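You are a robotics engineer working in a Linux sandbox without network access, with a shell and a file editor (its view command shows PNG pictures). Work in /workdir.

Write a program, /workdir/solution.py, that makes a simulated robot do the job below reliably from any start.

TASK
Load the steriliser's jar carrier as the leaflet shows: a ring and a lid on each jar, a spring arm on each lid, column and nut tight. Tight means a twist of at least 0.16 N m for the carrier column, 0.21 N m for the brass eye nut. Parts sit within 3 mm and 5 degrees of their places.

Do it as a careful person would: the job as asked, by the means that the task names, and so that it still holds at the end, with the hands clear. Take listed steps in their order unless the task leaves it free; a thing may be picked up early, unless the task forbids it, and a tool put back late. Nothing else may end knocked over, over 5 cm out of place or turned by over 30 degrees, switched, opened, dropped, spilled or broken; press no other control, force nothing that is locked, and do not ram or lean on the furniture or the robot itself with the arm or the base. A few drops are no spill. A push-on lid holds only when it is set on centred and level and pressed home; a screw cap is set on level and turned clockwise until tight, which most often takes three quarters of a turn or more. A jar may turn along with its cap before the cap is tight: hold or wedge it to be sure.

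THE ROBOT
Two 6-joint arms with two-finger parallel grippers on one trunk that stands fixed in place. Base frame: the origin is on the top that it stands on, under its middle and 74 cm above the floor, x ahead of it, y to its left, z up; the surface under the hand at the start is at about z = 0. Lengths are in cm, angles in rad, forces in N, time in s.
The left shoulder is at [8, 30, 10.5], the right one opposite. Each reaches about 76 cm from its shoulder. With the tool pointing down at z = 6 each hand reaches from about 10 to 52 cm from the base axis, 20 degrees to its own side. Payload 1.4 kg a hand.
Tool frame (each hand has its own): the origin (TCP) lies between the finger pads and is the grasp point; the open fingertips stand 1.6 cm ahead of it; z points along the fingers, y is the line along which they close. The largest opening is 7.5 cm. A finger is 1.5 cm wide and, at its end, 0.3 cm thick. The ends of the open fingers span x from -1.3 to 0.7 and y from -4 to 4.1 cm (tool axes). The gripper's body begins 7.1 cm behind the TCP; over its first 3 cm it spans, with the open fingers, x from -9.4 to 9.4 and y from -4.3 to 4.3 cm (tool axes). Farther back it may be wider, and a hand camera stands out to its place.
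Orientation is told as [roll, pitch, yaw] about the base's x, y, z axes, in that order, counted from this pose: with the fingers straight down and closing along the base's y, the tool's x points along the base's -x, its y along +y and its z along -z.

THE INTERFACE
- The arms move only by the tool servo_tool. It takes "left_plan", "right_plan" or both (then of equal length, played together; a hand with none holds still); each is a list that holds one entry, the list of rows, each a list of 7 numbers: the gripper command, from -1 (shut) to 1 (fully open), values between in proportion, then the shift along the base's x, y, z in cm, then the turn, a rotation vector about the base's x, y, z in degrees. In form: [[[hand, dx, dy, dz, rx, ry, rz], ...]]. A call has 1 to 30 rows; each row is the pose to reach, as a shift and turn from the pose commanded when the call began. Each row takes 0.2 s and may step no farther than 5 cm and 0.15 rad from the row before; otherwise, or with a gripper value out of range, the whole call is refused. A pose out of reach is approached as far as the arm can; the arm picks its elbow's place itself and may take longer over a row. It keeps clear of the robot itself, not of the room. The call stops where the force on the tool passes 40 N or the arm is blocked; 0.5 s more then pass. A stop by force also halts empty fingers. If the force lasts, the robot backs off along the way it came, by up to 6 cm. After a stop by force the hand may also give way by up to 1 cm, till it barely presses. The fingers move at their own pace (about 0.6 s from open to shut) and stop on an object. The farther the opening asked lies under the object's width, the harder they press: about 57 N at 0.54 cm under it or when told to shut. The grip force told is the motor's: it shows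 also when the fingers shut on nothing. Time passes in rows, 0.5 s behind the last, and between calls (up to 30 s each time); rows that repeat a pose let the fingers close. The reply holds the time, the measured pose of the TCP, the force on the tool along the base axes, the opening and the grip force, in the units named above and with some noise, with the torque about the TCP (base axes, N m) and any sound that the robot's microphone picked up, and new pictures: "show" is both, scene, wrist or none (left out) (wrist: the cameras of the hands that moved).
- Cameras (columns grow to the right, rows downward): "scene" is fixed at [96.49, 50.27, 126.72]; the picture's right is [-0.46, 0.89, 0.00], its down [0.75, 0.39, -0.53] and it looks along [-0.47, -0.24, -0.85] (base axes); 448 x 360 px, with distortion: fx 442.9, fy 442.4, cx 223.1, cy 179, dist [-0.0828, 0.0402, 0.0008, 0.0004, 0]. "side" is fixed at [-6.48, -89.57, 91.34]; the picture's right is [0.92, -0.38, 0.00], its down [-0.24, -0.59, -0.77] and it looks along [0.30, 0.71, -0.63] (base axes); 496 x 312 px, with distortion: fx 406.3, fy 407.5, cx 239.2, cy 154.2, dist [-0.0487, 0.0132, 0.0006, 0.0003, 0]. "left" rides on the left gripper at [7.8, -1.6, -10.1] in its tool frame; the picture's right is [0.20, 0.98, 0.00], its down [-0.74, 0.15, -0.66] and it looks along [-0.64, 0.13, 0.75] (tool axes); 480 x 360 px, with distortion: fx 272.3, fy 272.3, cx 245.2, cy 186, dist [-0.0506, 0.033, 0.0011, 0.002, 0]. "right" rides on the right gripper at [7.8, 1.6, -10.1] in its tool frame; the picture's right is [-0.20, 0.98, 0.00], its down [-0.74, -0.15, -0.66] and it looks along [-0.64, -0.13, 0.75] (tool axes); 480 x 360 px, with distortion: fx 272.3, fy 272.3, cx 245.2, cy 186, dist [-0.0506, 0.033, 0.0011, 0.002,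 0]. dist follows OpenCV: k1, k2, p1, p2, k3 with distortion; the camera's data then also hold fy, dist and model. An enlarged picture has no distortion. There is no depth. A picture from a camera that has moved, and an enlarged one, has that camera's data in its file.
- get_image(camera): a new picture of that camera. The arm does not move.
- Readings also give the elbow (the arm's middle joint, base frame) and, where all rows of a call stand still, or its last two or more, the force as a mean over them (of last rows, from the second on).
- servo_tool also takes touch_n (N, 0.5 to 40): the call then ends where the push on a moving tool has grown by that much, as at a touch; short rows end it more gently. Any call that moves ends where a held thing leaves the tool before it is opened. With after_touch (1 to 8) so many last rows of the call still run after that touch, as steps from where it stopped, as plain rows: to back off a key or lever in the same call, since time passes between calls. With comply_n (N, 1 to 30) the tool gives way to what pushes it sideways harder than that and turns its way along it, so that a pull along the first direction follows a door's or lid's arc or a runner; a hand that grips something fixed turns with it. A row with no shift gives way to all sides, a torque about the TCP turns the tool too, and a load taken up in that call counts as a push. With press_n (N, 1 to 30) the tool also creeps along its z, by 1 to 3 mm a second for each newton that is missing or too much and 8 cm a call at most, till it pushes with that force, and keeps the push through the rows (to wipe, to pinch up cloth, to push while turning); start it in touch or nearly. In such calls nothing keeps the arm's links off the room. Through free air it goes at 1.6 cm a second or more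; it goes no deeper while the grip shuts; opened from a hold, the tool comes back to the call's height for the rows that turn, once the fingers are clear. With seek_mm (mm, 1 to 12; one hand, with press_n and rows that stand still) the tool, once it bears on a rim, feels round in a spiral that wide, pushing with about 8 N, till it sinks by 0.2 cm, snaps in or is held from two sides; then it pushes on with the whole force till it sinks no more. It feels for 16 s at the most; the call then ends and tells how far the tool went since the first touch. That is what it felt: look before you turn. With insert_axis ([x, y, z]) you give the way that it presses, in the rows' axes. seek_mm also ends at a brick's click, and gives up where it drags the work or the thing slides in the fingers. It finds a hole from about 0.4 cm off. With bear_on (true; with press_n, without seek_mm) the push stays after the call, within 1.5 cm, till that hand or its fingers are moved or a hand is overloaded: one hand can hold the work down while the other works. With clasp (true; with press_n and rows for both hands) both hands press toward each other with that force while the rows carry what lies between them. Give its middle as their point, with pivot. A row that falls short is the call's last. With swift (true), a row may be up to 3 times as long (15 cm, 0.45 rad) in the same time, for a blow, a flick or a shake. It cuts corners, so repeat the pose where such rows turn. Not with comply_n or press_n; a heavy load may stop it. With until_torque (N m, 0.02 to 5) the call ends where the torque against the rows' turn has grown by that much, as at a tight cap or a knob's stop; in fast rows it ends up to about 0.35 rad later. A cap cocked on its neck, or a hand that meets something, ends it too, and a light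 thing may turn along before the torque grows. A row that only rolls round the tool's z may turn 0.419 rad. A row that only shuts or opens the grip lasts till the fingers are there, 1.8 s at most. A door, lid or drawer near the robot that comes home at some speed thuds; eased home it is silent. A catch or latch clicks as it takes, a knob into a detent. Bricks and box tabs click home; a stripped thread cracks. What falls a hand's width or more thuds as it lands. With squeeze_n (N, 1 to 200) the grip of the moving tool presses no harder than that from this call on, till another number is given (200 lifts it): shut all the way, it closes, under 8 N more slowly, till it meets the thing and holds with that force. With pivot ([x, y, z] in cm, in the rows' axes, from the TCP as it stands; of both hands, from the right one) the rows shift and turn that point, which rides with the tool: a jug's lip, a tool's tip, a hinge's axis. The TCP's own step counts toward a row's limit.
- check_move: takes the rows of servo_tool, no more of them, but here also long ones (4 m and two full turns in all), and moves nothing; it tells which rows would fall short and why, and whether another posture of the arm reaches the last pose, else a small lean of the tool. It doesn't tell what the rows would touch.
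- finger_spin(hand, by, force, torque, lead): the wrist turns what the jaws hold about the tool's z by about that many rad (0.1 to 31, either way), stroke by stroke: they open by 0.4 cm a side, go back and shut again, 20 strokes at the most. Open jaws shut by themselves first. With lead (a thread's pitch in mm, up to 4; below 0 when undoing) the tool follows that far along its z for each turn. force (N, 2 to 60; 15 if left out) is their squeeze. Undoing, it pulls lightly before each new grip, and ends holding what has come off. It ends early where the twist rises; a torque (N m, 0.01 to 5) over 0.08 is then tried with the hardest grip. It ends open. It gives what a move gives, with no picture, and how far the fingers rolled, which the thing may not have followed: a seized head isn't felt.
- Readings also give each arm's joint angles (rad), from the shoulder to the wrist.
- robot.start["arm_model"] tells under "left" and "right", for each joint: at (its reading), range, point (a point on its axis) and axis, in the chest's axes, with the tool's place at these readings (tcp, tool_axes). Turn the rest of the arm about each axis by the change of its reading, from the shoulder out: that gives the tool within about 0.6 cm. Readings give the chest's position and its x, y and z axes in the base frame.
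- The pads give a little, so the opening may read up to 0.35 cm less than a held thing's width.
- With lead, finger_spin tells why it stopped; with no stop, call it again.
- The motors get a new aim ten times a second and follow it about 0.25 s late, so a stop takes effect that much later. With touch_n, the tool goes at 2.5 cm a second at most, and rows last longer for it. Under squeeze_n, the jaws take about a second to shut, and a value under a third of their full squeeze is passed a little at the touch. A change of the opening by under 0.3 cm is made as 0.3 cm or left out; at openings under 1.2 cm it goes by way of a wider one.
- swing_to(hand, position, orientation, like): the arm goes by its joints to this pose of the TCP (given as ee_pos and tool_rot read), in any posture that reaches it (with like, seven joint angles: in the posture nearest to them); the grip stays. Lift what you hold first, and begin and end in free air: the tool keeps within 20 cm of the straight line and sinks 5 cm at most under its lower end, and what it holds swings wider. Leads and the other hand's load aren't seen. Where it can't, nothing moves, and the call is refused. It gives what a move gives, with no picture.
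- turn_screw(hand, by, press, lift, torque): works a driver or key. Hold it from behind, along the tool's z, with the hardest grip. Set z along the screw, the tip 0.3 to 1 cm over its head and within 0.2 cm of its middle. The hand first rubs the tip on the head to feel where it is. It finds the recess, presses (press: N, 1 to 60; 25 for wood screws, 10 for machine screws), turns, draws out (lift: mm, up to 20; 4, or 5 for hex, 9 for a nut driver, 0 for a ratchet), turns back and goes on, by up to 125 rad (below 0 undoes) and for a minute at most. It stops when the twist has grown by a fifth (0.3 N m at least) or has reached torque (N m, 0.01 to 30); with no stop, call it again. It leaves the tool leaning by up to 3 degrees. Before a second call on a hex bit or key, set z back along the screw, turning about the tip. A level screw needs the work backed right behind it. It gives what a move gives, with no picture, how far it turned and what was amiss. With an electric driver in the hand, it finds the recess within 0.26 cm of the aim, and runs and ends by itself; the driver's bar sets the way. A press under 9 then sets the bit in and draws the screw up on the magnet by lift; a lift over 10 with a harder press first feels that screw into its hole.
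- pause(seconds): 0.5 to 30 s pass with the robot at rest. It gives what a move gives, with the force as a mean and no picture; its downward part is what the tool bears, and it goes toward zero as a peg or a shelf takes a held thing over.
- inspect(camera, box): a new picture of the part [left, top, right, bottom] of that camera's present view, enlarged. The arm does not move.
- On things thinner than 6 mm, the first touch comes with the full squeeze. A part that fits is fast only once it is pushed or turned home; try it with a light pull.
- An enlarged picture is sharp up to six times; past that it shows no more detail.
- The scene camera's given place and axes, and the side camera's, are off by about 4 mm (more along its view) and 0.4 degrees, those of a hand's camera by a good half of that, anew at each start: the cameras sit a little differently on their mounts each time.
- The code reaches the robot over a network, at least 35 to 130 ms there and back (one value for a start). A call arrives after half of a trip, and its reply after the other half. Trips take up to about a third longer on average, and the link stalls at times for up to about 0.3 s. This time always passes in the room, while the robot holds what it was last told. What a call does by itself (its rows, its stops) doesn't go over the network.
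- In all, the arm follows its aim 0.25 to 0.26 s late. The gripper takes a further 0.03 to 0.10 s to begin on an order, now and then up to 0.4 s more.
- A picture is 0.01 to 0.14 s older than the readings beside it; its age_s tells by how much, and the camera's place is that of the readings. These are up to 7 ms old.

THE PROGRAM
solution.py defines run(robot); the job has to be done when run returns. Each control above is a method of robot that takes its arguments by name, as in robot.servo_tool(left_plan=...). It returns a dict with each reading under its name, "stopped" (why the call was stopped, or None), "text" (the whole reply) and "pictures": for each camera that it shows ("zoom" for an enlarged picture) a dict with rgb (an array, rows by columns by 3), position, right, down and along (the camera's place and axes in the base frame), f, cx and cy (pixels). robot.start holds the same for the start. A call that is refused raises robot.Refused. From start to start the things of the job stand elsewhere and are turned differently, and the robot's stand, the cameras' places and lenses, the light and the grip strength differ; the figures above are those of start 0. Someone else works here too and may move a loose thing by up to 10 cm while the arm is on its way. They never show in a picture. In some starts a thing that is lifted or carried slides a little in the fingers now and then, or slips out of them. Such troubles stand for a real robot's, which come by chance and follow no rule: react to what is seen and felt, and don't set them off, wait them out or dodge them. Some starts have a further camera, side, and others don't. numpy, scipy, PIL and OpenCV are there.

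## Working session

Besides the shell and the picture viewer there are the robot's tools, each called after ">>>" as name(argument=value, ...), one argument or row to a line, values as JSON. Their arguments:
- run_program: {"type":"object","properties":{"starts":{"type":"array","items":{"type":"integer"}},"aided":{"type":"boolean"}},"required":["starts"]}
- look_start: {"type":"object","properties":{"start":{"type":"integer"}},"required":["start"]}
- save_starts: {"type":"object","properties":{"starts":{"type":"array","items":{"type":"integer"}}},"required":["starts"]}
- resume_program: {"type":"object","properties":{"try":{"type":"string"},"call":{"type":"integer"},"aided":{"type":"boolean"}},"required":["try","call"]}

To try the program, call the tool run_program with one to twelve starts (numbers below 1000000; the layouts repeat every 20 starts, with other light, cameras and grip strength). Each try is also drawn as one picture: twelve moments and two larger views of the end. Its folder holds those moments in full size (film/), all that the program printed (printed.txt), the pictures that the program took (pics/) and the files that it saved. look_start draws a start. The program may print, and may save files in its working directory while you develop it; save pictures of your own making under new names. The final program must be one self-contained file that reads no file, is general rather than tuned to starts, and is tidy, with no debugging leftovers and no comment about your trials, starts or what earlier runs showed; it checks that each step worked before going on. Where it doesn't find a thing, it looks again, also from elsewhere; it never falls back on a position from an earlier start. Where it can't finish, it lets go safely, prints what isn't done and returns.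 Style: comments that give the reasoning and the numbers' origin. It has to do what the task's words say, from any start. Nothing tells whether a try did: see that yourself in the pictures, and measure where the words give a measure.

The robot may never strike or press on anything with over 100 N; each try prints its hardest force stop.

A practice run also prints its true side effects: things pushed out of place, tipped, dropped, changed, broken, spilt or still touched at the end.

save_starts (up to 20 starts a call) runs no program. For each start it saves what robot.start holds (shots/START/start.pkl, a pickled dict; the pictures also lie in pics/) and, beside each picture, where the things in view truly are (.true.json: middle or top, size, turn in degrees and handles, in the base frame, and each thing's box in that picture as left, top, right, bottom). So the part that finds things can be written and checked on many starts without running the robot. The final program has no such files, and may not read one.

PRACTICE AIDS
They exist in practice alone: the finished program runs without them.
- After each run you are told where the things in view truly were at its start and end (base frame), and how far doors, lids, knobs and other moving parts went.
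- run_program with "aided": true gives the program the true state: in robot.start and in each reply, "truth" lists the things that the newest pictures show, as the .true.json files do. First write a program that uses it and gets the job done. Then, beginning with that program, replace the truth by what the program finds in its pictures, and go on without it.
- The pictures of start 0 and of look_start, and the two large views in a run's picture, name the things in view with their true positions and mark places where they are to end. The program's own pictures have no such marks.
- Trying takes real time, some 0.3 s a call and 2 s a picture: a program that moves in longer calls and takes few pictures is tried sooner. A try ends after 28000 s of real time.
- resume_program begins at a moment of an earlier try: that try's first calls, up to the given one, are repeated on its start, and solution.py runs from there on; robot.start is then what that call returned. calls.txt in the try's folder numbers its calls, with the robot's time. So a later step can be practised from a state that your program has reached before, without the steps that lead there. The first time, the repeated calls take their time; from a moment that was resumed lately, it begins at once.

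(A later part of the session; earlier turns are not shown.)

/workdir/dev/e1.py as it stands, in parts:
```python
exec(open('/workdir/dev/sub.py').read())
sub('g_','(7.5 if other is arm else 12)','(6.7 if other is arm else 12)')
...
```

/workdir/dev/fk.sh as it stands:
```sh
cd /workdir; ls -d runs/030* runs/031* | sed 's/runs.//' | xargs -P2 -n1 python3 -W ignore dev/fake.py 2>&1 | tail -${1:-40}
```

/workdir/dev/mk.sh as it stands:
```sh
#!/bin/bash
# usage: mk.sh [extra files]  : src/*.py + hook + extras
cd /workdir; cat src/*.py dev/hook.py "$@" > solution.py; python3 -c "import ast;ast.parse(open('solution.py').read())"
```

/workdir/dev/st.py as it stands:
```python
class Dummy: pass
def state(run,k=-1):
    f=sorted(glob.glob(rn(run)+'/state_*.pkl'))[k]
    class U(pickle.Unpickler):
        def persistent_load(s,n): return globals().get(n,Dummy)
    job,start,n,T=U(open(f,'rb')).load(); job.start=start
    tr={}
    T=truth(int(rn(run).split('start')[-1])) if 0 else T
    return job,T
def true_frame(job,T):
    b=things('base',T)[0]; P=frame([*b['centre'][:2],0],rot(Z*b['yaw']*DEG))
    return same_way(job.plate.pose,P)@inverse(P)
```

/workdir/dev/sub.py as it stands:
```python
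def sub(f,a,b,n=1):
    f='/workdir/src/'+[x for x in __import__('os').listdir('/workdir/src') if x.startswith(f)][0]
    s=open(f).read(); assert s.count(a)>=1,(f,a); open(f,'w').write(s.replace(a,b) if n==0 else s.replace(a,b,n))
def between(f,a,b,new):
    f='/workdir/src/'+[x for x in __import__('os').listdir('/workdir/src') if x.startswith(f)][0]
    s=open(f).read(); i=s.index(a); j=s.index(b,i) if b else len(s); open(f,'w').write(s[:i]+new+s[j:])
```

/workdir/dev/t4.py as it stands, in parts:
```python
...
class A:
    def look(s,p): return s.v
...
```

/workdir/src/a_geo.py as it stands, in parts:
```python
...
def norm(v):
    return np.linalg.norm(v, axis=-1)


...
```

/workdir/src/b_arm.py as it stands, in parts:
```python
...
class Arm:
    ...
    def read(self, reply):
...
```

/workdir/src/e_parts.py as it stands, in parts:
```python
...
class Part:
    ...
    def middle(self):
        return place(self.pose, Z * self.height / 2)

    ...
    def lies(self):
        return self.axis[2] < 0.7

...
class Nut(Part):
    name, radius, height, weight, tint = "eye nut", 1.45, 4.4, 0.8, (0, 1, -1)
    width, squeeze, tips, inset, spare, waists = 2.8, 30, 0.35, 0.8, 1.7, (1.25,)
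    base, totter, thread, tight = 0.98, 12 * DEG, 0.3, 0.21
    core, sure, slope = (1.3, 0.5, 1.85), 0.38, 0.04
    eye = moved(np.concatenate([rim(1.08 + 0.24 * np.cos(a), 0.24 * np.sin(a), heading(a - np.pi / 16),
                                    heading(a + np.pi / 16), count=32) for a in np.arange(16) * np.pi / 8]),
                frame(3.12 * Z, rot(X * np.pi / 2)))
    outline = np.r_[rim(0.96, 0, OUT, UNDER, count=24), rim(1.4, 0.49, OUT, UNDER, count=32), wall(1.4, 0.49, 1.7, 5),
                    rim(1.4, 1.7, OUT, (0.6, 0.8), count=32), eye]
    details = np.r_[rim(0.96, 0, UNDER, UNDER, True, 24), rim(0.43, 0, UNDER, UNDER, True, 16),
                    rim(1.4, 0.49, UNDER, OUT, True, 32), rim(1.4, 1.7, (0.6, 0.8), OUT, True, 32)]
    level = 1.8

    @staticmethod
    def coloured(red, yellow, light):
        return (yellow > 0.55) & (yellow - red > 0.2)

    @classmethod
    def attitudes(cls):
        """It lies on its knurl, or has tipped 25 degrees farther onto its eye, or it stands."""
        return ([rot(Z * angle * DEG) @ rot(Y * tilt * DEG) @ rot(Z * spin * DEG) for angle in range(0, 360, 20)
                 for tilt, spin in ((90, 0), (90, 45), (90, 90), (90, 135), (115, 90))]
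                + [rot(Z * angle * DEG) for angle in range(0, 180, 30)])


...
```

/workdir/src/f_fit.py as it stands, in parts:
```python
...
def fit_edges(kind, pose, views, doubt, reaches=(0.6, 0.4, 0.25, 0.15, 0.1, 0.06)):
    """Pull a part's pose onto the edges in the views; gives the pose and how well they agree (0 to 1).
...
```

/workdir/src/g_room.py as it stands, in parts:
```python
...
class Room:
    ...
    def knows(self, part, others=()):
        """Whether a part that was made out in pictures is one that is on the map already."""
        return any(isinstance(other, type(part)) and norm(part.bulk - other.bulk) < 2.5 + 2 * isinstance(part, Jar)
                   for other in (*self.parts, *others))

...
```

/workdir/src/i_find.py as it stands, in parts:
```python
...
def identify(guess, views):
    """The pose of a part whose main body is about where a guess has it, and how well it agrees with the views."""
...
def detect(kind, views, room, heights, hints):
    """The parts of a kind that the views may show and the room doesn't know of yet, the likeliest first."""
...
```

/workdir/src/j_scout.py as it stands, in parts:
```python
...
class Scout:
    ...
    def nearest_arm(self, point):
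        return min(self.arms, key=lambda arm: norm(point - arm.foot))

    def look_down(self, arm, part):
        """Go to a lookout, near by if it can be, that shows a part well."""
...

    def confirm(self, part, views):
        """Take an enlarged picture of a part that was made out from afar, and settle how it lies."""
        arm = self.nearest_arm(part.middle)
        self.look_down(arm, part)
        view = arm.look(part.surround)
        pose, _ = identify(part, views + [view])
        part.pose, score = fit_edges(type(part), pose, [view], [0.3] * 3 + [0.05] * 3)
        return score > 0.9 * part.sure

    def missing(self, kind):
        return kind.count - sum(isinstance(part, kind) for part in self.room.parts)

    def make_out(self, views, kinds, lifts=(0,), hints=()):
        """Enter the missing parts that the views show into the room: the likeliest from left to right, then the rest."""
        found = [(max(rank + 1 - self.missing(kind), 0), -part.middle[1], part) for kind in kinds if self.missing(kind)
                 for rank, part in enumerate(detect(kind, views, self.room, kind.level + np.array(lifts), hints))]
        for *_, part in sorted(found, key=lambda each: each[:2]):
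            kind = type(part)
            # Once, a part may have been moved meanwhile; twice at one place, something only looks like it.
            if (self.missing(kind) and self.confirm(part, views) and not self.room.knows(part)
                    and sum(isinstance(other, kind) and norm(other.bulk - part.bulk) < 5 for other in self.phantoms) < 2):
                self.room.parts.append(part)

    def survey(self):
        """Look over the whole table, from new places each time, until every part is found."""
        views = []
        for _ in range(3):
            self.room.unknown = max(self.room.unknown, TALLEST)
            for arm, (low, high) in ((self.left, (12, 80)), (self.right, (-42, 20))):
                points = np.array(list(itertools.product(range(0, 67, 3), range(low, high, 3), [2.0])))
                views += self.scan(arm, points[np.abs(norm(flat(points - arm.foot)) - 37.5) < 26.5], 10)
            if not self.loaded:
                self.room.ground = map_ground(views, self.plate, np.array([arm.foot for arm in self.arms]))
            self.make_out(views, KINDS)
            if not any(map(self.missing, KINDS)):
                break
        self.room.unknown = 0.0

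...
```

```bash
cd /workdir; cp -r src bak/src7; python3 - <<'E'
exec(open('dev/sub.py').read())
sub('e_','''    core, sure, slope = (1.3, 0.5, 1.85), 0.38, 0.04
''','''    solids, core = [(radius, 0, 3.4), (1.2, 3.4, height)], (1.3, 0.5, 1.85)
    sure, slope = 0.38, 0.04
''')
between('j_','    def confirm(self','    def missing(self','''    def confirm(self, part, views, heights):
        """Take an enlarged picture of a part that was made out from afar, and settle how it lies."""
        kind, arm = type(part), self.nearest_arm(part.middle)
        self.look_down(arm, part)
        view = arm.look(part.surround)
        polish = lambda pose: fit_edges(kind, pose, [view], [0.3] * 3 + [0.05] * 3)
        fits = [polish(identify(part, views + [view])[0])]
        if fits[0][1] < 1.3 * part.sure:
            # From afar it may have been misjudged altogether, so the new picture is also searched by itself.
            fits += [polish(other.pose) for other in detect(kind, [view], self.room, heights, ())[:1]]
        part.pose, score = max(fits, key=lambda fit: fit[1])
        return score > 0.9 * part.sure

''')
between('j_','    def make_out(self','    def survey(self','''    def make_out(self, views, kinds, lifts=(0,), hints=()):
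        """Enter the missing parts that the views show into the room: the likeliest from left to right, then the rest."""
        heights = {kind: kind.level + np.array(lifts) for kind in kinds if self.missing(kind)}
        found = [(max(rank + 1 - self.missing(kind), 0), -part.middle[1], part) for kind in heights
                 for rank, part in enumerate(detect(kind, views, self.room, heights[kind], hints))]
        for *_, part in sorted(found, key=lambda each: each[:2]):
            kind = type(part)
            # Once, a part may have been moved meanwhile; twice at one place, something only looks like it.
            if (self.missing(kind) and self.confirm(part, views, heights[kind]) and not self.room.knows(part)
                    and sum(isinstance(other, kind) and norm(other.bulk - part.bulk) < 5 for other in self.phantoms) < 2):
                self.room.parts.append(part)

''')
E
cat dev/trace.py; cat dev/b9.py; cat dev/b10.py; cat dev/fake.py
```

```text
LOGF=open('log.txt','a',buffering=1); JOB=[None]
def log(*a):
    r=JOB[0].robot if JOB[0] else None
    print('#%d v%d'%(r.n if r else 0,VIEWS[0]),*a,file=LOGF)
def traced(cls,name,before=None,after=None):
    f=getattr(cls,name)
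    def g(s,*a,**k):
        x=before(s,*a,**k) if before else None
        try: r=f(s,*a,**k)
        except Failed as e:
            if not getattr(e,'logged',0): log('!!',name,type(e).__name__,e); e.logged=1
            raise
        if after: after(s,x,r,*a,**k)
        return r
    setattr(cls,name,g)
def near_truth(job,part):
    if not TRUTH[0] or not hasattr(job,'W'): return ''
    c=[t for t in TRUTH[0] if [k for n,k in KNAMES.items() if n in t['name']][0] is type(part)]
    if not c: return ''
    t=min(c,key=lambda t:norm(place(job.W,np.array(t['centre']))-part.middle))
    return 'err %s true tilt %s'%(part.middle-place(job.W,np.array(t['centre'])),t.get('tilt'))
SC=[0]; _fe=fit_edges
def tilt(p): return between(p.axis,Z)/DEG
def obs_after(s,x,r,arm,part,*a):
    sc=agreement(type(part),part.pose,LAST[0])
    log('   see',part.name,'held' if part is arm.held else '',r,'%.2f'%sc,'moved',part.middle-x[0],'%.1fdeg'%(between(part.axis,x[1])/DEG),'tilt %.1f'%tilt(part),near_truth(s,part))
LAST=[None]; _l3=Arm.look
def _look3(s,*a,**k): LAST[0]=_l3(s,*a,**k); return LAST[0]
Arm.look=_look3
traced(Scout,'observe',lambda s,arm,part,*a:(part.middle,part.axis),obs_after)
traced(Scout,'observe_seat',None,lambda s,x,r,a,seat:seat.under and log('   under',seat.shift,'%.2f'%agreement(type(seat.under),shifted(seat.under.pose,seat.shift),LAST[0]),near_truth(s,type(seat.under)(shifted(seat.under.pose,seat.shift))) if type(seat.under) is not Stud else ''))
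GOAL=[None]
def open_after(s,x,r,width,*a,**k):
    if width==0: log('    shut w',s.width,'gf',s.reply[s.side+'_finger_force'],'miss',s.tip-GOAL[0][:3,3] if GOAL[0] is not None else '','F',x,s.force,'dt %.1f'%(s.reply['clock']-T0[0]))
T0=[0]
def open_before(s,*a,**k): T0[0]=s.reply['clock']; return s.force
traced(Arm,'open_to',open_before,open_after)
traced(Job,'nudge',lambda s,seat,p:log(' NUDGE',seat.off(p),p.axis))
traced(Scout,'observe_plate',lambda s,a:s.plate.pose,lambda s,x,r,a:log('   plate',r,s.plate.pose[:3,3]-x[:3,3],'%.1fdeg'%(rotvec(s.plate.pose@inverse(x))[2]/DEG),'%.2f'%agreement(Plate,s.plate.pose,LAST[0])))
traced(Scout,'confirm',lambda s,p,v:p.middle,lambda s,x,r,p,v:log('  confirm',p.name,r,'%.2f'%agreement(type(p),p.pose,LAST[0]),p.middle,'moved %.1f'%norm(p.middle-x),'tilt %.1f'%tilt(p),near_truth(s,p)))
traced(Scout,'calibrate_arm',None,lambda s,x,r,a,*k:log('calibrated',a.side,r is not None and r[:3,3]))
traced(Scout,'search',lambda s,p:log('SEARCH',p.name,p.middle))
traced(Scout,'survey',lambda s:log('SURVEY'))
traced(Job,'take',lambda s,a,p,g:log(' take',a.side,p.name,p.middle,'lean %.0f'%(between(-g[:3,2],Z)/DEG),'tool z',(p.pose@g)[:3,2]),lambda s,x,r,a,p,g:log('  took',a.held is not None,'w',a.width,a.held and a.hold[:3,3]-inverse(g)[:3,3]))
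traced(Job,'set_down',lambda s,a,g:log(' set down',a.held.name))
traced(Job,'line_up',None,lambda s,x,r,a,seat:r or log('  line_up FAILED'))
for n in('lower','hook'): traced(Job,n,lambda s,a,seat:log(' put',seat.kind.name),lambda s,x,r,a,seat:log('  lowered',r,place(a.pose,a.hold[:3,3])-seat.pose[:3,3],a.force))
_holds=Seat.holds
HL=[0]
def holds(s,p): HL[0]=(s.off(p),rotvec(p.pose@inverse(s.home(p.pose)))/DEG); return _holds(s,p)
Seat.holds=holds
def chk(s,x,r,seat,p): log(' check',p.name,seat.part is p,'off',*HL[0])
traced(Job,'check',None,chk)
TZ=[]
_rd=Job.run_down
def rd(arm,tools):
    TZ.clear(); r=_rd(arm,tools); log('  stroke',len(tools),r,np.array(TZ),[(t['yaw'],t['centre'][2]) for t in TRUTH[0] or [] if re.search('base|column|nut|spring',t['name'])]); return r
Job.run_down=staticmethod(rd)
traced(Job,'tighten',lambda *a:TZ.clear(),lambda s,x,r,a,p:log('  tighten',r,np.array(TZ),a.force,[(t['yaw'],t['centre'][2]) for t in TRUTH[0] or [] if re.search('base|column|nut|spring',t['name'])]))
traced(Arm,'line',None,lambda s,x,r,*a,**k:TZ.append(s.torque[2]))
def edge_after(s,x,r,goal,point=np.zeros(3),*a,**k):
    GOAL[0]=goal; log('      edge',((place(s.pose,point)-place(goal,point))*10).round(1),'z %.2f'%place(s.pose,point)[2],s.force)
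traced(Arm,'edge_to',None,edge_after)
_fill=Job.fill
def fill(s,seat):
    s.step=getattr(s,'step',0)+1; s.filled=getattr(s,'filled',[])
    if s.step<=len(s.filled): return s.filled[s.step-1]
    if s.step>LAST_STEP[0]: raise Failed('dev stop')
    save(s); log('FILL',s.step,seat.kind.name,'t=%s'%s.left.reply.get('clock')); r=_fill(s,seat); s.filled.append(r); return r
Job.fill=fill; LAST_STEP=[99]
def make(robot):
    job=JOB[0]=_Job(robot); job.robot=robot; return job
_Job=Job
def cal_after(s,x,r):
    if TRUTH[0] and things('base'): s.W=true_frame(s,TRUTH[0])
traced(Scout,'calibrate_arms',None,cal_after)
_run=run; _init=Scout.__init__
def init(s,robot): _init(s,robot); s.robot=robot; JOB[0]=s
Scout.__init__=init
def final(robot):
    r=robot.get_image(camera='scene')
    if JOB[0].plate is not None: snap(robot,'end',JOB[0].plate.middle+4*Z,26)
def run(robot):
    robot=_R(robot); TRUTH[0]=robot.start.get('truth'); _run(robot); final(robot)
def resume(robot,path):
    job=JOB[0]=load(robot,path); job.step=0; return job
exec(open('/workdir/dev/ld.py').read()); exec(open('/workdir/dev/st.py').read())
import time
def check(run):
    job,T=state(run,0); V=[v for v in lvs(run)[20:48]]; n0=int([l for l in open(rn(run)+'/log.txt') if 'SURVEY' in l][0].split()[1][1:])
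    vs=[v for v in V if v.n>n0 and v.focal[0]<300][:20]; W=job.W
    T=[]
    for l in open(rn(run)+'/../../dev/none','a+'): pass
    import json
    T=json.load(open(glob.glob('/workdir/shots/%d/**/*scene.true.json'%(int(run[-2:])%20),recursive=True)[0])); T=T if isinstance(T,list) else T['things']
    t0=time.time(); room=Room((job.left,job.right)); room.ground=map_ground(vs,job.plate,np.array([job.left.foot,job.right.foot])); room.parts=[job.plate]; room.unknown=0
    out=run[4:]
    for k in KINDS:
        ps=detect(k,vs,room,np.array([k.level]),[]); out+=' %s'%k.__name__[:3]
        cs=[place(W,np.array(t['centre'])) for t in T if kind_of(t['name']) is k]
        for i,p in enumerate(ps):
            d=min(norm(p.middle-c) for c in cs); out+=(' |' if i==k.count else '')+(' %.0f'%(10*d) if d<5 else ' X')
    print(out,'%.0fs'%(time.time()-t0),flush=True)
for run in sys.argv[1:]: check(run)
exec(open('/workdir/dev/ld.py').read()); exec(open('/workdir/dev/st.py').read())
import re
KN={k.name:k for k in KINDS}; out=[]
def check(run):
    V={v.n:v for v in [lv(run,n) for n in range(21,62)]}; L=open(rn(run)+'/log.txt').read().split('FILL 1 ')[0].split('\n'); n0=int([l for l in L if 'SURVEY' in l][0].split()[1][1:])
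    vs=[v for v in V.values() if v.n>n0 and v.focal[0]<300][:20]; rng=np.random.default_rng(0)
    for l in L:
        m=re.search(r'v(\d+) +confirm ([a-z ]+?) (True|False) [\d.]+ \[([^\]]*)\].*err \[([^\]]*)\] true tilt (\d+)',l)
        if not m or int(m.group(1)) not in V: continue
        k=KN[m.group(2)]; v=V[int(m.group(1))]; c=np.array(m.group(4).split(),float); e=np.array(m.group(5).split(),float)
        if k not in(Column,Nut) or norm(e)>2: continue
        usual=k(frame(rotation=k.attitudes()[0]))
        for true in (1,1,0):
            p=c+(flat(rng.normal(size=3))*.6 if true else heading(rng.uniform(0,7))*rng.uniform(3,4.5))
            pose,s0=identify(k(shifted(usual.pose,flat(p)+Z*k.level-usual.bulk)),vs)
            pose,s=identify(k(pose),vs+[v]); pose,s2=fit_edges(k,pose,[v],[.3]*3+[.05]*3)
            out.append((k.name,true,s0,s,s2,norm(k(pose).middle-c+e),abs(between(pose[:3,2],Z)/DEG-int(m[6])),run[-2:]))
for run in sys.argv[1:]: check(run)
for k in('column','eye nut'):
    for good in (1,0):
        r=np.array([x[2:7] for x in out if x[0]==k and (x[5]<1.3)==good])
        if len(r): print(k,good,len(r),*[np.percentile(r[:,i],[0,10,50,90,100]) for i in range(5)])
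print([(x[0],x[7],np.round(x[2:7],2)) for x in out if x[1] and (x[5]>.8 or x[6]>7)])
# kinematic check of the planning, without vision or physics
exec(open('/workdir/dev/b7.py').read().split('if __na'+'me__')[0])
import traceback
LOG=[]
def send(self,aims,**o):
    for a in aims: assert np.all(a>self.limits[0]-.03) and np.all(a<self.limits[1]+.03),a
    self.aim=aims[-1].copy(); self.q=self.aim-self.bias(self.aim); N[0]+=1; self.torque=np.array([0,0,.5*(N[0]%40>25)]); self.reply={"stopped":"torque"}
    w=(self.grip+1)/2*7.5; self.width=max(w,TARGET[0].width) if w==0 else w
    return True
N=[0]; TARGET=[None]
Arm.send=send; Arm.bias=lambda *a:0; Arm.learn_friction=lambda *a:None
Scout.observe=lambda s,a,p,*k:(TARGET.__setitem__(0,p),True)[1]
Scout.observe_seat=Scout.observe_plate=lambda *a:True
def wrap_(name,fmt):
    f=getattr(Job,name)
    def g(s,*a):
        t=time.time(); r=f(s,*a); LOG.append(fmt(r,*a)+('(%.0fs)'%(time.time()-t) if time.time()-t>8 else '')); return r
    setattr(Job,name,g)
wrap_('take',lambda r,a,p,g:'%s%s%d%s'%(a.side[0].upper(),p.name[-3:],between(-g[:3,2],Z)/DEG,'' if a.held else '!'))
wrap_('set_down',lambda r,a,g:'v'); wrap_('lower',lambda r,a,s:'.' if r else 'FAIL'); wrap_('hook',lambda r,a,s:'.' if r else 'FAIL')
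_st=Job.stroke
def st(s,a,seat): r=_st(s,a,seat); TARGET[0]=seat.part; (LOG[-1].startswith('str') or LOG.append('str%d'%len(r))); return r
Job.stroke=st
def fake(run):
    job,T,W,vs=setup(run); J=Job.__new__(Job); J.__dict__.update(job.__dict__); J.arms=J.left,J.right; J.loaded=[]; J.random=np.random.default_rng(0); J.parked=set(); J.missed=[]
    room=J.room=Room(J.arms); room.unknown=0; room.ground=map_ground(vs,job.plate,np.array([job.left.foot,job.right.foot])); room.parts=[job.plate]
    for k in KINDS_:
        ps=detect(k,vs,room,[k.level],[])[:k.count]
        for t in [t for t in T if kind_of(t['name']) is k]:
            c=place(W,np.array(t['centre'])); p=min(ps,key=lambda p:norm(p.middle-c)); R=p.pose[:3,:3]
            if t['tilt']<1 and k not in(Nut,Column): R=swing(p.axis,Z)@R
            if k is Nut: R=swing(p.axis,unit(flat(p.axis)))@R
            room.parts.append(k(frame(c-R[:,2]*k.height/2,R)))
    LOG.clear(); t=time.time(); N[0]=0
    try: J.load(); res='OK'
    except Failed as e: res='FAILED %s'%e
    except Exception: traceback.print_exc(); res='CRASH'
    print(run[4:],res,'%d calls %.0fs'%(N[0],time.time()-t),' '.join(LOG),flush=True); return J
if __name__=='__main__':
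    for run in sys.argv[1:]: fake(run)
```

```bash
cd /workdir; cat src/b_arm.py; cat dev/hook.py; cat dev/lg.sh
```

```text
# ---------------------------------------------------------------- the arms

OPENING = 7.5
EMPTY = 0.25  # under this opening the fingers hold nothing: the thinnest part is 0.7, and the pads give 0.35
JOINTS = [0, 1, 3, 4, 5, 6]  # the third of the seven readings belongs to no joint
WRIST = np.array([-4.4, 0, -16.7])  # where the last two axes cross, in the tool's axes, by the arm's model
# How far (rad) a joint stays behind its aim through friction, measured by stepping each one.
FRICTION = np.array([11, 16, 17, 20, 21, 15]) / 1000
SCATTER = 0.0025  # by this much it changes from one move to the next
STIFFNESS = np.array([80, 80, 80, 10, 10, 10]) * 100  # N cm per rad, from the joints' lag against a push
# What the readings don't know of: the joints' zeros, how far the middle four sag for each cm of
# the hand's lever, a tilt of the foot, a shift of the wrist and one of the foot. The usual values
# and their spread come from calibrating on many pictures of the plate.
USUAL_ERRORS = np.r_[0, 0.01, [0] * 4, 0, 5e-5, 7e-4, 8e-4, 0, -0.01, [0] * 6]
ERROR_SPREAD = np.r_[0.02, 0.015, 0.02, [0.04] * 3, 5e-5, 1.5e-4, 3e-4, 3e-4, 0.012, 0.012, [0.08] * 3, 0.7, 0.7, 0.25]
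# Corners of one finger in the tool's axes, y counted from its inner face, measured in pictures
# that one hand took of the other: a straight edge on the camera's side, a wide fin on the other.
FINGER = np.array([[0.7, -0.05, 1.6], [0.7, 0.4, 1.6], [-0.8, -0.05, 1.6], [-0.8, 0.4, 1.6], [0.7, 2.5, -5.2],
                   [0.7, 2.5, -7.5], [0.7, 0.0, -7.5], [-9.5, -0.05, -5.7], [-9.5, 2.5, -7.5]])
# The hand behind the fingers as balls (x, y, z, radius) in the tool's axes: its body, the camera
# of either hand with its bracket, and the wrist's motors.
HAND = np.array([[x, y, -8.2, 1.6] for x in (-7.8, -4.4, -0.9) for y in (-2.8, 0, 2.8)]
                + [[7.8, -1.6, -10.3, 1.9], [7.8, 1.6, -10.3, 1.9], [3.5, 0, -11, 1.8]]
                + [[-4.4, 0, -12, 3.3], [-4.4, 0, -16.7, 3.8], [-8.4, 0, -16.7, 3.8]])
# One finger likewise, y counted from its inner face, in rows from the tip to the root of the fin.
FINGER_BALLS = np.array([[x, radius, z, radius] for z, fin, radius, count in
                         ((1.4, -0.5, 0.2, 2), (0.5, -1.2, 0.3, 3), (-0.6, -2.0, 0.4, 3), (-2.0, -3.0, 0.55, 4),
                          (-3.6, -4.3, 0.8, 4), (-5.2, -6.4, 1.05, 4), (-6.8, -8.4, 1.25, 4))
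                         for x in np.linspace(fin, 0.7 - radius, count)])


def hand_balls(width):
    one = FINGER_BALLS + [0, min(width, OPENING) / 2, 0, 0]
    return np.r_[HAND, one, one * [1, -1, 1, 1]]


class Arm:
    """One arm: its kinematics, corrected by calibration, and moves that allow for joint friction."""

    def __init__(self, robot, side):
        self.robot, self.side = robot, side
        model, chest = robot.start["arm_model"][side], np.array(robot.start["chest position"])
        self.zero = np.array(model["at"])[JOINTS]
        self.limits = np.array(model["range"])[JOINTS].T
        self.points = np.array(model["point"])[JOINTS] + chest
        self.axes = unit(np.array(model["axis"])[JOINTS])
        self.tool = frame(model["tcp"] + chest, Rotation.from_matrix(np.transpose(model["tool_axes"])).as_matrix())
        self.foot = flat(self.points[0])
        self.errors = USUAL_ERRORS
        self.mount = np.eye(4)  # where the camera truly sits, seen from where it is said to sit
        self.grey = np.zeros(3)  # the hues with which it shows the plate's bare steel
        self.grip = 1.0
        self.held, self.hold = None, None  # the part in the fingers, and its pose in the tool's axes
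        self.q = self.zero
        self.read(robot.start)
        self.slack, self.way = FRICTION.copy(), np.zeros(6)  # each joint's friction, and how it last turned
        self.spread = np.tile(np.diag([0.0, 0.003 ** 2]), (6, 1, 1))
        self.forget_aim()
        self.lens = self.mounted(View(robot.start["pictures"][side]))
        self.eye = self.lens.on_tool

    # -- kinematics

    def chain(self, q):
        """The tool's pose as the motors read it, with a point and the direction of each joint's axis."""
        rotation, origin, points, axes = np.eye(3), np.zeros(3), np.empty((6, 3)), np.empty((6, 3))
        for i in range(6):
            points[i], axes[i] = rotation @ self.points[i] + origin, rotation @ self.axes[i]
            rotation = rotation @ rot(self.axes[i] * (q[i] - self.zero[i]))
            origin = points[i] - rotation @ self.points[i]
        return frame(origin, rotation) @ self.tool, points, axes

    def true_chain(self, q, errors=None):
        errors = self.errors if errors is None else errors
        pose, points, axes = self.chain(q + errors[:6])
        sweeps = cross(axes, pose[:3, 3] - points)
        sag = np.r_[0, errors[6:10], 0] * cross(axes, points - place(pose, -10 * Z))[:, 2]
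        tilt = np.r_[errors[10:12], 0]
        wrist = np.c_[axes[4], cross(axes[5], axes[4]), axes[5]]
        shift = sag @ sweeps + cross(tilt, pose[:3, 3] - self.foot) + wrist @ errors[12:15] + errors[15:]
        return frame(pose[:3, 3] + shift, rot(sag @ axes + tilt) @ pose[:3, :3]), points, axes

    @property
    def pose(self):
        return self.true_chain(self.q)[0]

    @property
    def tip(self):
        return self.pose[:3, 3]

    @property
    def balls(self):
        """The hand with what it holds."""
        load = place(self.hold, self.held.hull) if self.held else np.empty((0, 3))
        return np.r_[hand_balls(self.width), np.c_[load, np.full(len(load), 0.2)]]

    def solve(self, goal, seed=None, chain=None, margin=0.035):
        """Joint angles for a pose, kept a friction band off the joints' ends; None if out of reach."""
        chain, q = chain or self.true_chain, self.q if seed is None else seed
        last = np.inf
        for step in range(40):
            pose, points, axes = chain(q)
            miss = np.r_[goal[:3, 3] - pose[:3, 3], 20 * rotvec(goal[:3, :3] @ pose[:3, :3].T)]
            if norm(miss) < 0.003 and (step or np.all(np.abs(q - self.limits.mean(0))
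                                                      < np.ptp(self.limits, axis=0) / 2 - margin)):
                return q
            if step > 5 and norm(miss) > 0.98 * last:
                break
            last = norm(miss)
            jacobian = np.r_[cross(axes, pose[:3, 3] - points).T, 20 * axes.T]
            change = np.linalg.solve(jacobian.T @ jacobian + 0.05 * np.eye(6), jacobian.T @ miss)
            q = np.clip(q + change / max(1, np.abs(change).max() / 0.6),
                        self.limits[0] + margin, self.limits[1] - margin)
        return None

    def postures(self, tools):
        """Joint angles for many poses at once, with the elbow up; in closed form, so good to a degree or two."""
        square = np.array([0, 0, 1, 1, 1, 0]) * np.pi / 2  # here every joint's axis lies along one of the base's
        pose, points, axes = self.chain(square)
        in_plane = lambda point: point[0] - self.foot[0] + 1j * point[2]
        shoulder, elbow, forearm, crossing = map(in_plane, (*points[1:4], place(pose, WRIST)))
        upper, lower = elbow - shoulder, forearm - elbow
        wrists = tools[:, :3, :3] @ WRIST + tools[:, :3, 3] - self.foot
        direction = bearing(wrists.T)
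        turn = Rotation.from_rotvec(np.outer(-direction, Z)).as_matrix() @ tools[:, :3, :3] @ pose[:3, :3].T
        pitch = np.arctan2(turn[:, 0, 2], turn[:, 2, 2])
        span = norm(wrists[:, :2]) + 1j * wrists[:, 2] + (forearm - crossing) * np.exp(-1j * pitch) - shoulder
        cosine = (np.abs(span) ** 2 - abs(upper) ** 2 - abs(lower) ** 2) / (2 * abs(upper) * abs(lower))
        bend = np.angle(lower / upper) + np.arccos(np.clip(cosine, -1, 1))
        lift = np.angle((upper + lower * np.exp(-1j * bend)) / span)
        turns = np.c_[direction, lift, bend, pitch - lift - bend,
                      -np.arcsin(np.clip(turn[:, 1, 2], -1, 1)), np.arctan2(turn[:, 1, 0], turn[:, 1, 1])]
        return square - self.errors[:6] + turns * np.sum(axes * [Z, Y, Y, Y, X, Z], 1).round()

    def leeway(self, tools):
        """For each pose, how far (rad) the joints stay from their ends; the elbow is to stay bent by 0.25."""
        q = self.postures(tools)
        return np.minimum(q - self.limits[0] - [0, 0, 0.25, 0, 0, 0], self.limits[1] - q).min(1)

    def posture(self, goal):
        return self.solve(goal, np.clip(self.postures(goal[None])[0], *self.limits))

    def leaning(self, position, lean=0.0, roll=0.0):
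        """The tool at a position, leaning away from the shoulder and rolled about its own axis."""
        outward = rot(Z * bearing(position - self.foot))
        return frame(position, outward @ rot(-Y * lean) @ rot(Z * roll) @ DOWN)

    # -- readings

    def read(self, reply):
        reading = lambda name: np.array(reply[f"{self.side}_{name}"])
        self.told = frame(reading("ee_pos"), Rotation.from_euler("xyz", reading("tool_rot")).as_matrix() @ DOWN)
        angles = reading("joint angles")[JOINTS]
        exact = self.solve(self.told, angles, self.chain, -0.1)  # the pose is told more finely than the angles
        self.q = angles if exact is None else exact
        self.width, self.force = float(reading("width")), reading("wrist_force")
        self.torque = reading("ft_torque")
        self.reply = reply
        return reply

    def forget_aim(self):
        """After a call that steers by itself, the aim is only known to lie near the joints."""
        self.aim = self.q.copy()
        self.spread[:, 0, :], self.spread[:, :, 0] = 0, 0
        self.spread[:, 0, 0] = FRICTION ** 2

    def learn_friction(self, before, last_aim, way):
        """Kalman update of the middle and the half width of each joint's friction band."""
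        drift = 0.001 + 0.01 * min(np.abs(self.q - before).max(), 0.4)
        for j in range(6):
            miss = last_aim[j] - self.slack[j] * way[j] - self.q[j]
            # A miss beyond the friction's own scatter comes from a load, which shifts the whole band.
            self.spread[j] += np.diag([drift ** 2 + max(miss ** 2 - (2 * SCATTER) ** 2, 0), (0.4 * drift) ** 2])
            moved = (self.q[j] - before[j]) * way[j] > 0.002
            if abs(way[j]) == 1 and (moved or miss * way[j] > 0):
                row = np.array([1.0, way[j]])
                gain = self.spread[j] @ row / (row @ self.spread[j] @ row + SCATTER ** 2)
                self.aim[j] -= gain[0] * miss
                self.slack[j] = np.clip(self.slack[j] + gain[1] * miss, 0.5 * FRICTION[j], 1.6 * FRICTION[j])
                self.spread[j] -= np.outer(gain, row @ self.spread[j])
        self.aim = np.clip(self.aim, self.q - self.slack, self.q + self.slack)

    # -- moves

    def send(self, aims, **options):
        """Command these joint aims, one a row, with rows put between where a step would be too long."""
        poses, last = [], self.aim
        for aim in aims:
            aim = np.clip(aim, self.limits[0] + 0.004, self.limits[1] - 0.004)
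            a, b = self.chain(last)[0], self.chain(aim)[0]
            count = int(max(norm(b[:3, 3] - a[:3, 3]) / 4.5, norm(rotvec(b @ inverse(a))) / 0.135)) + 1
            poses += [last + (aim - last) * (i + 1) / count for i in range(count)]
            last = aim
        for batch in np.array_split(np.array(poses), (len(poses) + 29) // 30):
            start = self.chain(self.aim)[0]
            rows = [[self.grip, *(pose[:3, 3] - start[:3, 3]), *rotvec(pose @ inverse(start)) / DEG]
                    for pose in (self.chain(aim)[0] for aim in batch)]
            self.read(self.robot.servo_tool(**{self.side + "_plan": [np.array(rows).tolist()]}, **options))
            self.aim = batch[-1].copy()
            if self.reply["stopped"]:
                self.forget_aim()
            if self.held and ("left the tool" in str(self.reply["stopped"]) or self.width < EMPTY):
                raise Lost(self.let_go())
            if self.reply["stopped"]:
                return False
        return True

    def bias(self, q, push=0.0):
        """How far the aims must lead the joints to bear the held part and to push it down (N) as well."""
        pose, points, axes = self.chain(q)
        middle = place(pose @ self.hold, Z * self.held.height / 2) if self.held else pose[:3, 3]
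        return cross(axes, middle - points)[:, 2] * ((self.held.weight if self.held else 0) - push) / STIFFNESS

    def follow(self, path, free=True, push=(0, 0), **options):
        """Move through these joint angles, each aim leading its joint by the friction band.

        The last row puts the aim back in the middle of the band, where the joint stays at rest.
        With free=False the tool may be held up by something, so the end says nothing about friction.
        push is the downward force at the start and the end of the way."""
        before, last, way, aims = self.q, self.q, np.zeros(6), []
        for q, force in zip(path, np.linspace(*push, len(path) + 1)[1:]):
            way = np.clip(way + (q - last) / 0.0007, -1, 1)
            bias = self.bias(q, force)
            aims.append(q + bias + self.slack * way)
            last = q
        self.way = np.where(way == 0, self.way, way)
        if not self.send(aims + [aims[-1]] * 2 + [last + bias], **options):
            return False
        if np.abs(self.q - last).max() > 0.12:  # the robot ended the call early
            self.forget_aim()
            return False
        if free:
            self.aim -= bias
            self.learn_friction(before, aims[-1] - bias, way)
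            self.aim += bias
        return True

    def straight(self, goals, step=1.5, start=None, seed=None):
        """Joint angles along straight lines through the poses; None if a part is out of reach."""
        path, last = [self.q if seed is None else seed], self.pose if start is None else start
        for goal in goals:
            length = max(norm(goal[:3, 3] - last[:3, 3]), 20 * norm(rotvec(goal @ inverse(last))))
            count = int(length / step) + 1
            for i in range(count):
                q = self.solve(blend(last, goal, (i + 1) / count), path[-1], margin=0.012)
                if q is None:
                    return None
                path.append(q)
            last = goal
        return path[1:]

    def line(self, *goals, step=1.5, **options):
        path = self.straight(goals, step)
        if path is None:
            raise Failed(f"the {self.side} arm cannot reach along its way")
        return self.follow(path, **options)

    def miss(self, goal, point, twist):
        """The error of a point that rides with the tool, and what each joint does to it.

        Height counts half, a radian of tilt as 4 cm and one about the vertical as `twist` cm."""
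        weights = np.array([1, 1, 0.5, 4, 4, twist])
        pose, points, axes = self.true_chain(self.q)
        return (weights * np.r_[place(goal, point) - place(pose, point), rotvec(goal @ inverse(pose))],
                weights[:, None] * np.r_[cross(axes, place(pose, point) - points).T, axes.T])

    def edge_to(self, goal, point=np.zeros(3), twist=1.0, **options):
        """One small move toward a pose. Each joint that moves adds its scatter, twice that if it
        turns back, so only those move that help."""
        miss, jacobian = self.miss(goal, point, twist)
        choices = []
        for used in itertools.product((0, 1), repeat=6):
            part = jacobian * used
            change = np.linalg.solve(part.T @ part + 0.3 * np.eye(6), part.T @ miss)
            scatter = SCATTER * np.where(change * self.way < 0, 2, 1)
            beyond = np.any(np.abs(self.q + change - self.limits.mean(0)) > np.ptp(self.limits, axis=0) / 2 - 0.01)
            choices.append((np.sum((part @ change - miss) ** 2) + np.sum((part * scatter) ** 2) + beyond, change))
        change = min(choices[1:], key=lambda choice: choice[0])[1]
        steps = int(np.abs(change).max() / 0.02) + 1
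        return self.follow([self.q + change * (i + 1) / steps for i in range(steps)], **options)

    def settle(self, goal, point=np.zeros(3), twist=1.0, within=0.1, tries=4, **options):
        for _ in range(tries):
            if norm(self.miss(goal, point, twist)[0]) > within:
                self.edge_to(goal, point, twist, **options)

    def let_go(self):
        """Count the held part as standing where the hand now has it."""
        part, self.held = self.held, None
        part.pose = self.pose @ self.hold
        return part

    def open_to(self, width, rows=1, **options):
        self.grip = float(np.clip(2 * width / OPENING - 1, -1, 1))
        self.send([self.aim] * rows, **options)

    # -- the hand's camera

    def camera(self, tool):
        return tool @ self.eye @ self.mount

    def look(self, points=None):
        """The hand camera's view, at its calibrated pose; enlarged round the points, if any are given."""
        if points is None:
            picture = self.robot.get_image(camera=self.side)["pictures"][self.side]
        else:
            pixels = self.lens.pixels(points, self.camera(self.pose))
            low, high = pixels.min(0), pixels.max(0)
            size = self.lens.size * np.clip(np.max((high - low) / self.lens.size), 1 / 6, 1)
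            corner = np.clip((low + high - size) / 2, 0, self.lens.size - size)
            box = [int(round(v)) for v in (*corner, *(corner + size))]
            picture = self.robot.inspect(camera=self.side, box=box)["pictures"]["zoom"]
        return self.mounted(View(picture))

    def mounted(self, view):
        """Put a view just taken at its calibrated pose, and mark what the hand hides in it."""
        view.q, view.on_tool, view.grey = self.q, inverse(self.told) @ view.pose, self.grey
        view.pose = self.pose @ view.on_tool @ self.mount
        body = np.array(list(itertools.product((0.7, -3), (-7, 7), (-6.5, -8.5))))
        fingers = [(FINGER + [0, self.width / 2, 0]) * [1, side, 1] for side in (1, -1)]
        for corners in (body, *fingers):
            view.hide(place(self.pose, corners))
        return view

    def sharpness(self, tool, points):
        """The pixels per cm with which the open hand's camera would show level ground at these points."""
        camera = self.camera(tool)
        sight = camera[:3, 3] - points
        shown = self.lens.sees(self.lens.pixels(points, camera)) & (sight @ camera[:3, 2] < 0)
        return shown * self.lens.focal[0] / norm(sight) * np.sqrt(np.maximum(unit(sight)[:, 2], 0))


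# ======================= dev only
import pickle, time, os, re
np.set_printoptions(precision=2, suppress=True, linewidth=220)
VIEWS=[0]; TRUTH=[None]; TAG=['']
_look=Arm.look
class _R:
    def __init__(s,robot): s.__dict__['r']=robot; s.__dict__['n']=0
    def __getattr__(s,k):
        f=getattr(s.r,k)
        if k in('start','Refused'): return f
        def g(**kw):
            r=f(**kw); s.__dict__['n']+=1
            if r.get('truth') is not None: TRUTH[0]=r['truth']
            if r.get('stopped'): log('   [%s stopped: %s]'%(k,r['stopped']))
            if k=='servo_tool' and re.search('short|reach|itself|clear|ound|thud|crack|click',r['text']): log('   [call %d text: %s]'%(s.n,' '.join(l for l in r['text'].split('\n') if not re.match('(left_|right_|clock|chest|truth)',l))[:400]))
            return r
        return g
def _look2(self,*a,**k):
    v=_look(self,*a,**k); VIEWS[0]+=1
    d={k:x for k,x in v.__dict__.items() if k in('focal','centre','pose','size','q','on_tool','tool','grey')}
    d.update(png=cv2.imencode('.png',v.rgb)[1],free=cv2.imencode('.png',v.free)[1],side=self.side,width=self.width,truth=TRUTH[0],tag=TAG[0],call=getattr(self.robot,'n',0),errors=self.errors,tool=self.pose,mount=self.mount,told=self.told)
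    pickle.dump(d,open('views_%03d.pkl'%VIEWS[0],'wb')); v.n=VIEWS[0]
    return v
Arm.look=_look2
def things(name,r=None): return [t for t in (r or TRUTH[0]) if name in t['name']]
def show(a,tag=''):
    T=a.pose; print(tag,'#%d'%a.robot.n,'t',a.reply.get('clock'),'tip',T[:3,3],'z',T[:3,2],'F',a.force,'T',a.torque,'w',a.width,'gf',a.reply[a.side+'_finger_force'])
def snap(robot,name,P,w=14,cam='scene'):
    v=View(robot.start['pictures'][cam]); u=v.pixels(np.array(P,float)); s=w*v.focal[0]/norm(v.pose[:3,3]-P)
    s=max(s,v.size[0]/6); sz=np.array([s,s*v.size[1]/v.size[0]]); c=np.clip(u-sz/2,0,v.size-sz)
    r=robot.inspect(camera=cam,box=[int(x) for x in (*c,*(c+sz))]); cv2.imwrite(name+'.png',r['pictures']['zoom']['rgb'][:,:,::-1]); return r
def jgo(a,q,**k):
    n=int(np.abs(q-a.q).max()/0.1)+1
    return a.follow([a.q+(q-a.q)*(i+1)/n for i in range(n)],**k)

KNAMES={'base':Plate,'cherry':Jar,'jar ring':Ring,'jar lid':Lid,'spring':Spring,'column':Column,'nut':Nut}
def true_frame(job,T):
    """base frame -> calibrated frame, through the plate"""
    b=things('base',T)[0]; P=frame([*b['centre'][:2],0],rot(Z*b['yaw']*DEG))
    return same_way(job.plate.pose,P)@inverse(P)

def save(job,tag=''):
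    arms=(job.left,job.right); r=job.robot; keep=[(a.robot,a.reply) for a in arms]
    job.robot=None
    for a in arms: a.robot=None; a.reply={k:v for k,v in a.reply.items() if k!='pictures'}
    import io
    class P(pickle.Pickler):
        def persistent_id(s,o): return o.__name__ if isinstance(o,type) and globals().get(o.__name__) is o and o.__module__==Job.__module__ else None
    f=open('state_%04d.pkl'%r.n,'wb'); P(f).dump((job,r.start,r.n,TRUTH[0])); f.close()
    job.robot=r
    for a,(x,y) in zip(arms,keep): a.robot,a.reply=x,y
def load(robot,path):
    class U(pickle.Unpickler):
        def persistent_load(s,n): return globals()[n]
    job,start,n,TRUTH[0]=U(open(path,'rb')).load()
    robot.__dict__['start']=start; robot.__dict__['n']=n; job.robot=job.left.robot=job.right.robot=robot
    return job
# lg.sh run from-pattern n [edge]
f=$(ls -d /workdir/runs/$1*|tail -1)/log.txt
if [ -n "$4" ]; then cat $f; else grep -v "      edge" $f; fi | sed -n "/$2/,\$p" | head -${3:-40} | sed 's/left hand out of reach, approached as far as the arm can//; s/[a-z]* joints allow a turn about the tool.s z of: [^]]*]//; s/  */ /g; s/\[ /[/g; s/ \]/]/g; s/true tilt/tt/; s/\([^0-9]\)0\.\([0-9]\)/\1.\2/g' | cut -c1-170
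```

```bash
cd /workdir; sed -i 's/lambda s,p,v:p.middle,lambda s,x,r,p,v:log/lambda s,p,*v:p.middle,lambda s,x,r,p,*v:log/' dev/trace.py; ls -d runs/040* | sed 's/runs.//' | (ulimit -v 3000000; xargs -P2 -n3 python3 -W ignore dev/b9.py 2>&1); ls -d runs/030* | head -4 | sed 's/runs.//' | xargs -P2 -n1 python3 -W ignore dev/fake.py 2>&1 | tail
```

```text
start70 Rin 2 2 3 2 | 45 Lid 3 2 2 7 | 30 40 34 45 Nut 3 Jar 1 3 3 4 Spr 2 | 49 X 37 33 47 X Col 1 | X X X X X X X X X 32s
start66 Rin 3 4 8 3 Lid 4 3 4 3 | 33 26 30 Nut 3 | 24 Jar 5 3 3 9 | 46 Spr 3 | 25 36 43 44 X Col 4 | X X X X X X X X X X X 32s
start72 Rin 2 1 8 8 | 46 Lid 9 2 2 4 | 29 35 45 34 35 Nut 21 Jar 3 4 9 2 Spr 4 | 44 44 32 39 X X X Col 5 | X X X X X X X X X X 27s
start67 Rin 7 3 8 7 | 43 40 Lid 10 5 4 2 | 26 30 40 Nut 14 Jar 6 7 6 4 Spr 3 | 39 49 45 38 X X Col 4 | X X X X X X X X X X X X X 29s
start73 Rin 1 1 5 2 Lid 2 3 4 1 | 27 34 42 30 Nut 1 Jar 3 2 4 8 Spr 4 | 34 X 41 36 40 X Col 3 | X X X X X X X X X 29s
start68 Rin 5 2 3 5 | 47 Lid 4 9 5 4 | 33 41 28 39 X 38 Nut 9 Jar 5 6 4 3 Spr 3 | 45 33 47 38 X Col 2 | X X X X X X X X X X X X X 30s
start74 Rin 3 6 6 7 | 46 Lid 12 3 5 6 Nut 3 Jar 5 3 4 3 Spr 3 | X 38 29 34 36 X X Col 1 | X X X X X X X X X X X X X 31s
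start77 Rin 5 4 3 5 Lid 7 9 3 5 | 20 X 35 36 Nut 2 | 29 Jar 3 7 2 5 Spr 2 | 46 26 30 33 X Col 2 | X X X X X X X X X X X 31s
start75 Rin 1 2 1 1 Lid 2 1 1 1 | 40 29 33 Nut 2 Jar 3 2 3 2 Spr 2 | X 44 40 X 35 49 50 Col 3 | X X X X X X X X X 26s
start82 Rin 6 8 5 6 Lid 5 4 11 7 | 27 32 32 36 X Nut 11 Jar 4 3 2 5 | 47 Spr 4 | X 33 49 39 Col 3 | X X X X X X X X X X X X X 29s
start76 Rin 2 2 1 2 | 46 41 Lid 7 1 5 2 | 37 29 34 35 Nut 9 Jar 4 6 3 4 | 40 Spr 2 | 41 42 X 35 46 X Col 3 | X X X X X X X X X X X X 29s
start83 Rin 3 2 2 3 Lid 6 3 4 6 | 36 Nut 4 Jar 1 2 1 1 Spr 1 | 48 X 46 36 33 41 Col 1 | X X X X X X X X 36 X X X X 25s
  File "/workdir/dev/fake.py", line 40, in <module>
    for run in sys.argv[1:]: fake(run)
                             ~~~~^^^^^
  File "/workdir/dev/fake.py", line 28, in fake
    ps=detect(k,vs,room,[k.level],[])[:k.count]
       ~~~~~~^^^^^^^^^^^^^^^^^^^^^^^^
  File "/workdir/src/i_find.py", line 113, in detect
    patches += [(strength, point - rise * Z) for strength, point in candidates(ColumnTop, views, heights + rise, allowed)]
                                                                                                 ~~~~~~~~^~~~~~
TypeError: can only concatenate list (not "float") to list
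```

```bash
cd /workdir; sed -i 's/detect(k,vs,room,\[k.level\],\[\])/detect(k,vs,room,np.array([k.level]),[])/; s/J.missed=\[\]/J.missed=[]; J.phantoms=[]/' dev/fake.py; bash dev/fk.sh 30; bash dev/mk.sh dev/trace.py
```

```text
start21 OK 359 calls 17s Lumn59 v Lumn0 . str18 Ljar0 . Ljar10 . Ljar0 . Ljar20 . Ling0 . Ling0 . Ling0 . Ling20 . Llid10 . Llid29 . Llid20 . Llid29 . Ling10 . Rnut105 v Lnut45 v Lnut10 . str18
start20 OK 370 calls 19s Lumn55 v Lumn0 . str18 Ljar0 . Ljar0 . Ljar0 . Ljar20 . Ling0 . Ling0 . Ling20 . Ling29 . Llid40 . Llid29 . Rlid29 v Llid10 . Rlid20 v Llid10 . Ling10 . Lnut50 v Lnut10 . str18
start23 OK 359 calls 15s Lumn59 v Lumn0 . str18 Ljar0 . Ljar0 . Ljar0 . Ljar20 . Ling0 . Ling0 . Ling0 . Ling20 . Llid0 . Llid10 . Llid29 . Llid40 . Ling0 . Lnut40 v Lnut10 . str18
start26 OK 370 calls 19s Lumn59 v Lumn0 . str18 Ljar10 . Ljar0 . Ljar0 . Ljar20 . Ling0 . Ling0 . Ling20 . Ling40 . Llid29 . Llid29 . Llid40 . Rlid0 v Llid10 . Ling10 . Rnut90 v Lnut45 v Lnut10 . str18
start22 OK 399 calls 16s Lumn90 v Lumn44 v Lumn0 . str18 Ljar0 . Ljar0 . Ljar10 . Ljar29 . Ling0 . Ling0 . Ling0 . Ling20 . Llid20 . Llid20 . Llid29 . Rlid0 v Llid0 . Ling10 . Rnut45 v Lnut10 . str18
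start24 OK 399 calls 19s Lumn90 v Lumn49 v Lumn0 . str18 Ljar0 . Ljar0 . Ljar20 . Ljar29 . Ling0 . Ling0 . Ling0 . Ling0 . Llid0 . Llid10 . Llid20 . Llid20 . Ling10 . Rnut90 v Lnut45 v Lnut10 . str18
start25 OK 359 calls 15s Lumn55 v Lumn0 . str18 Ljar0 . Ljar0 . Ljar29 . Ljar29 . Ling0 . Ling0 . Ling0 . Ling10 . Llid10 . Llid0 . Llid20 . Llid29 . Ling10 . Lnut50 v Lnut10 . str18
start27 OK 399 calls 20s Lumn105 v Lumn45 v Lumn0 . str18 Ljar0 . Ljar0 . Ljar20 . Ljar20 . Ling0 . Ling0 . Ling0 . Ling20 . Llid10 . Llid10 . Llid29 . Rlid29 v Llid0 . Ling10 . Rnut105 v Lnut45 v Lnut10 . str18
start28 OK 359 calls 11s Lumn59 v Lumn0 . str18 Ljar0 . Ljar0 . Ljar10 . Ljar29 . Ling0 . Ling0 . Ling0 . Ling0 . Llid0 . Llid29 . Llid20 . Llid40 . Ling10 . Lnut45 v Lnut10 . str18
start29 OK 368 calls 10s Lumn90 v Lumn50 v Lumn0 . str18 Ljar0 . Ljar0 . Ljar10 . Ljar20 . Ling10 . Ling20 . Ling20 . Ling40 . Llid29 . Llid29 . Llid40 . Llid40 . Ling10 . Rnut45 v Lnut10 . str18
start30 OK 359 calls 15s Lumn59 v Lumn0 . str18 Ljar0 . Ljar0 . Ljar0 . Ljar20 . Ling0 . Ling0 . Ling0 . Ling20 . Llid10 . Llid10 . Llid20 . Llid29 . Ling0 . Rnut90 v Lnut45 v Lnut10 . str18
start31 OK 370 calls 15s Lumn59 v Lumn0 . str18 Ljar0 . Ljar0 . Ljar10 . Ljar20 . Ling0 . Ling0 . Ling20 . Ling40 . Llid20 . Llid29 . Llid40 . Rlid0 v Llid10 . Ling10 . Rnut105 v Lnut45 v Lnut10 . str18
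```

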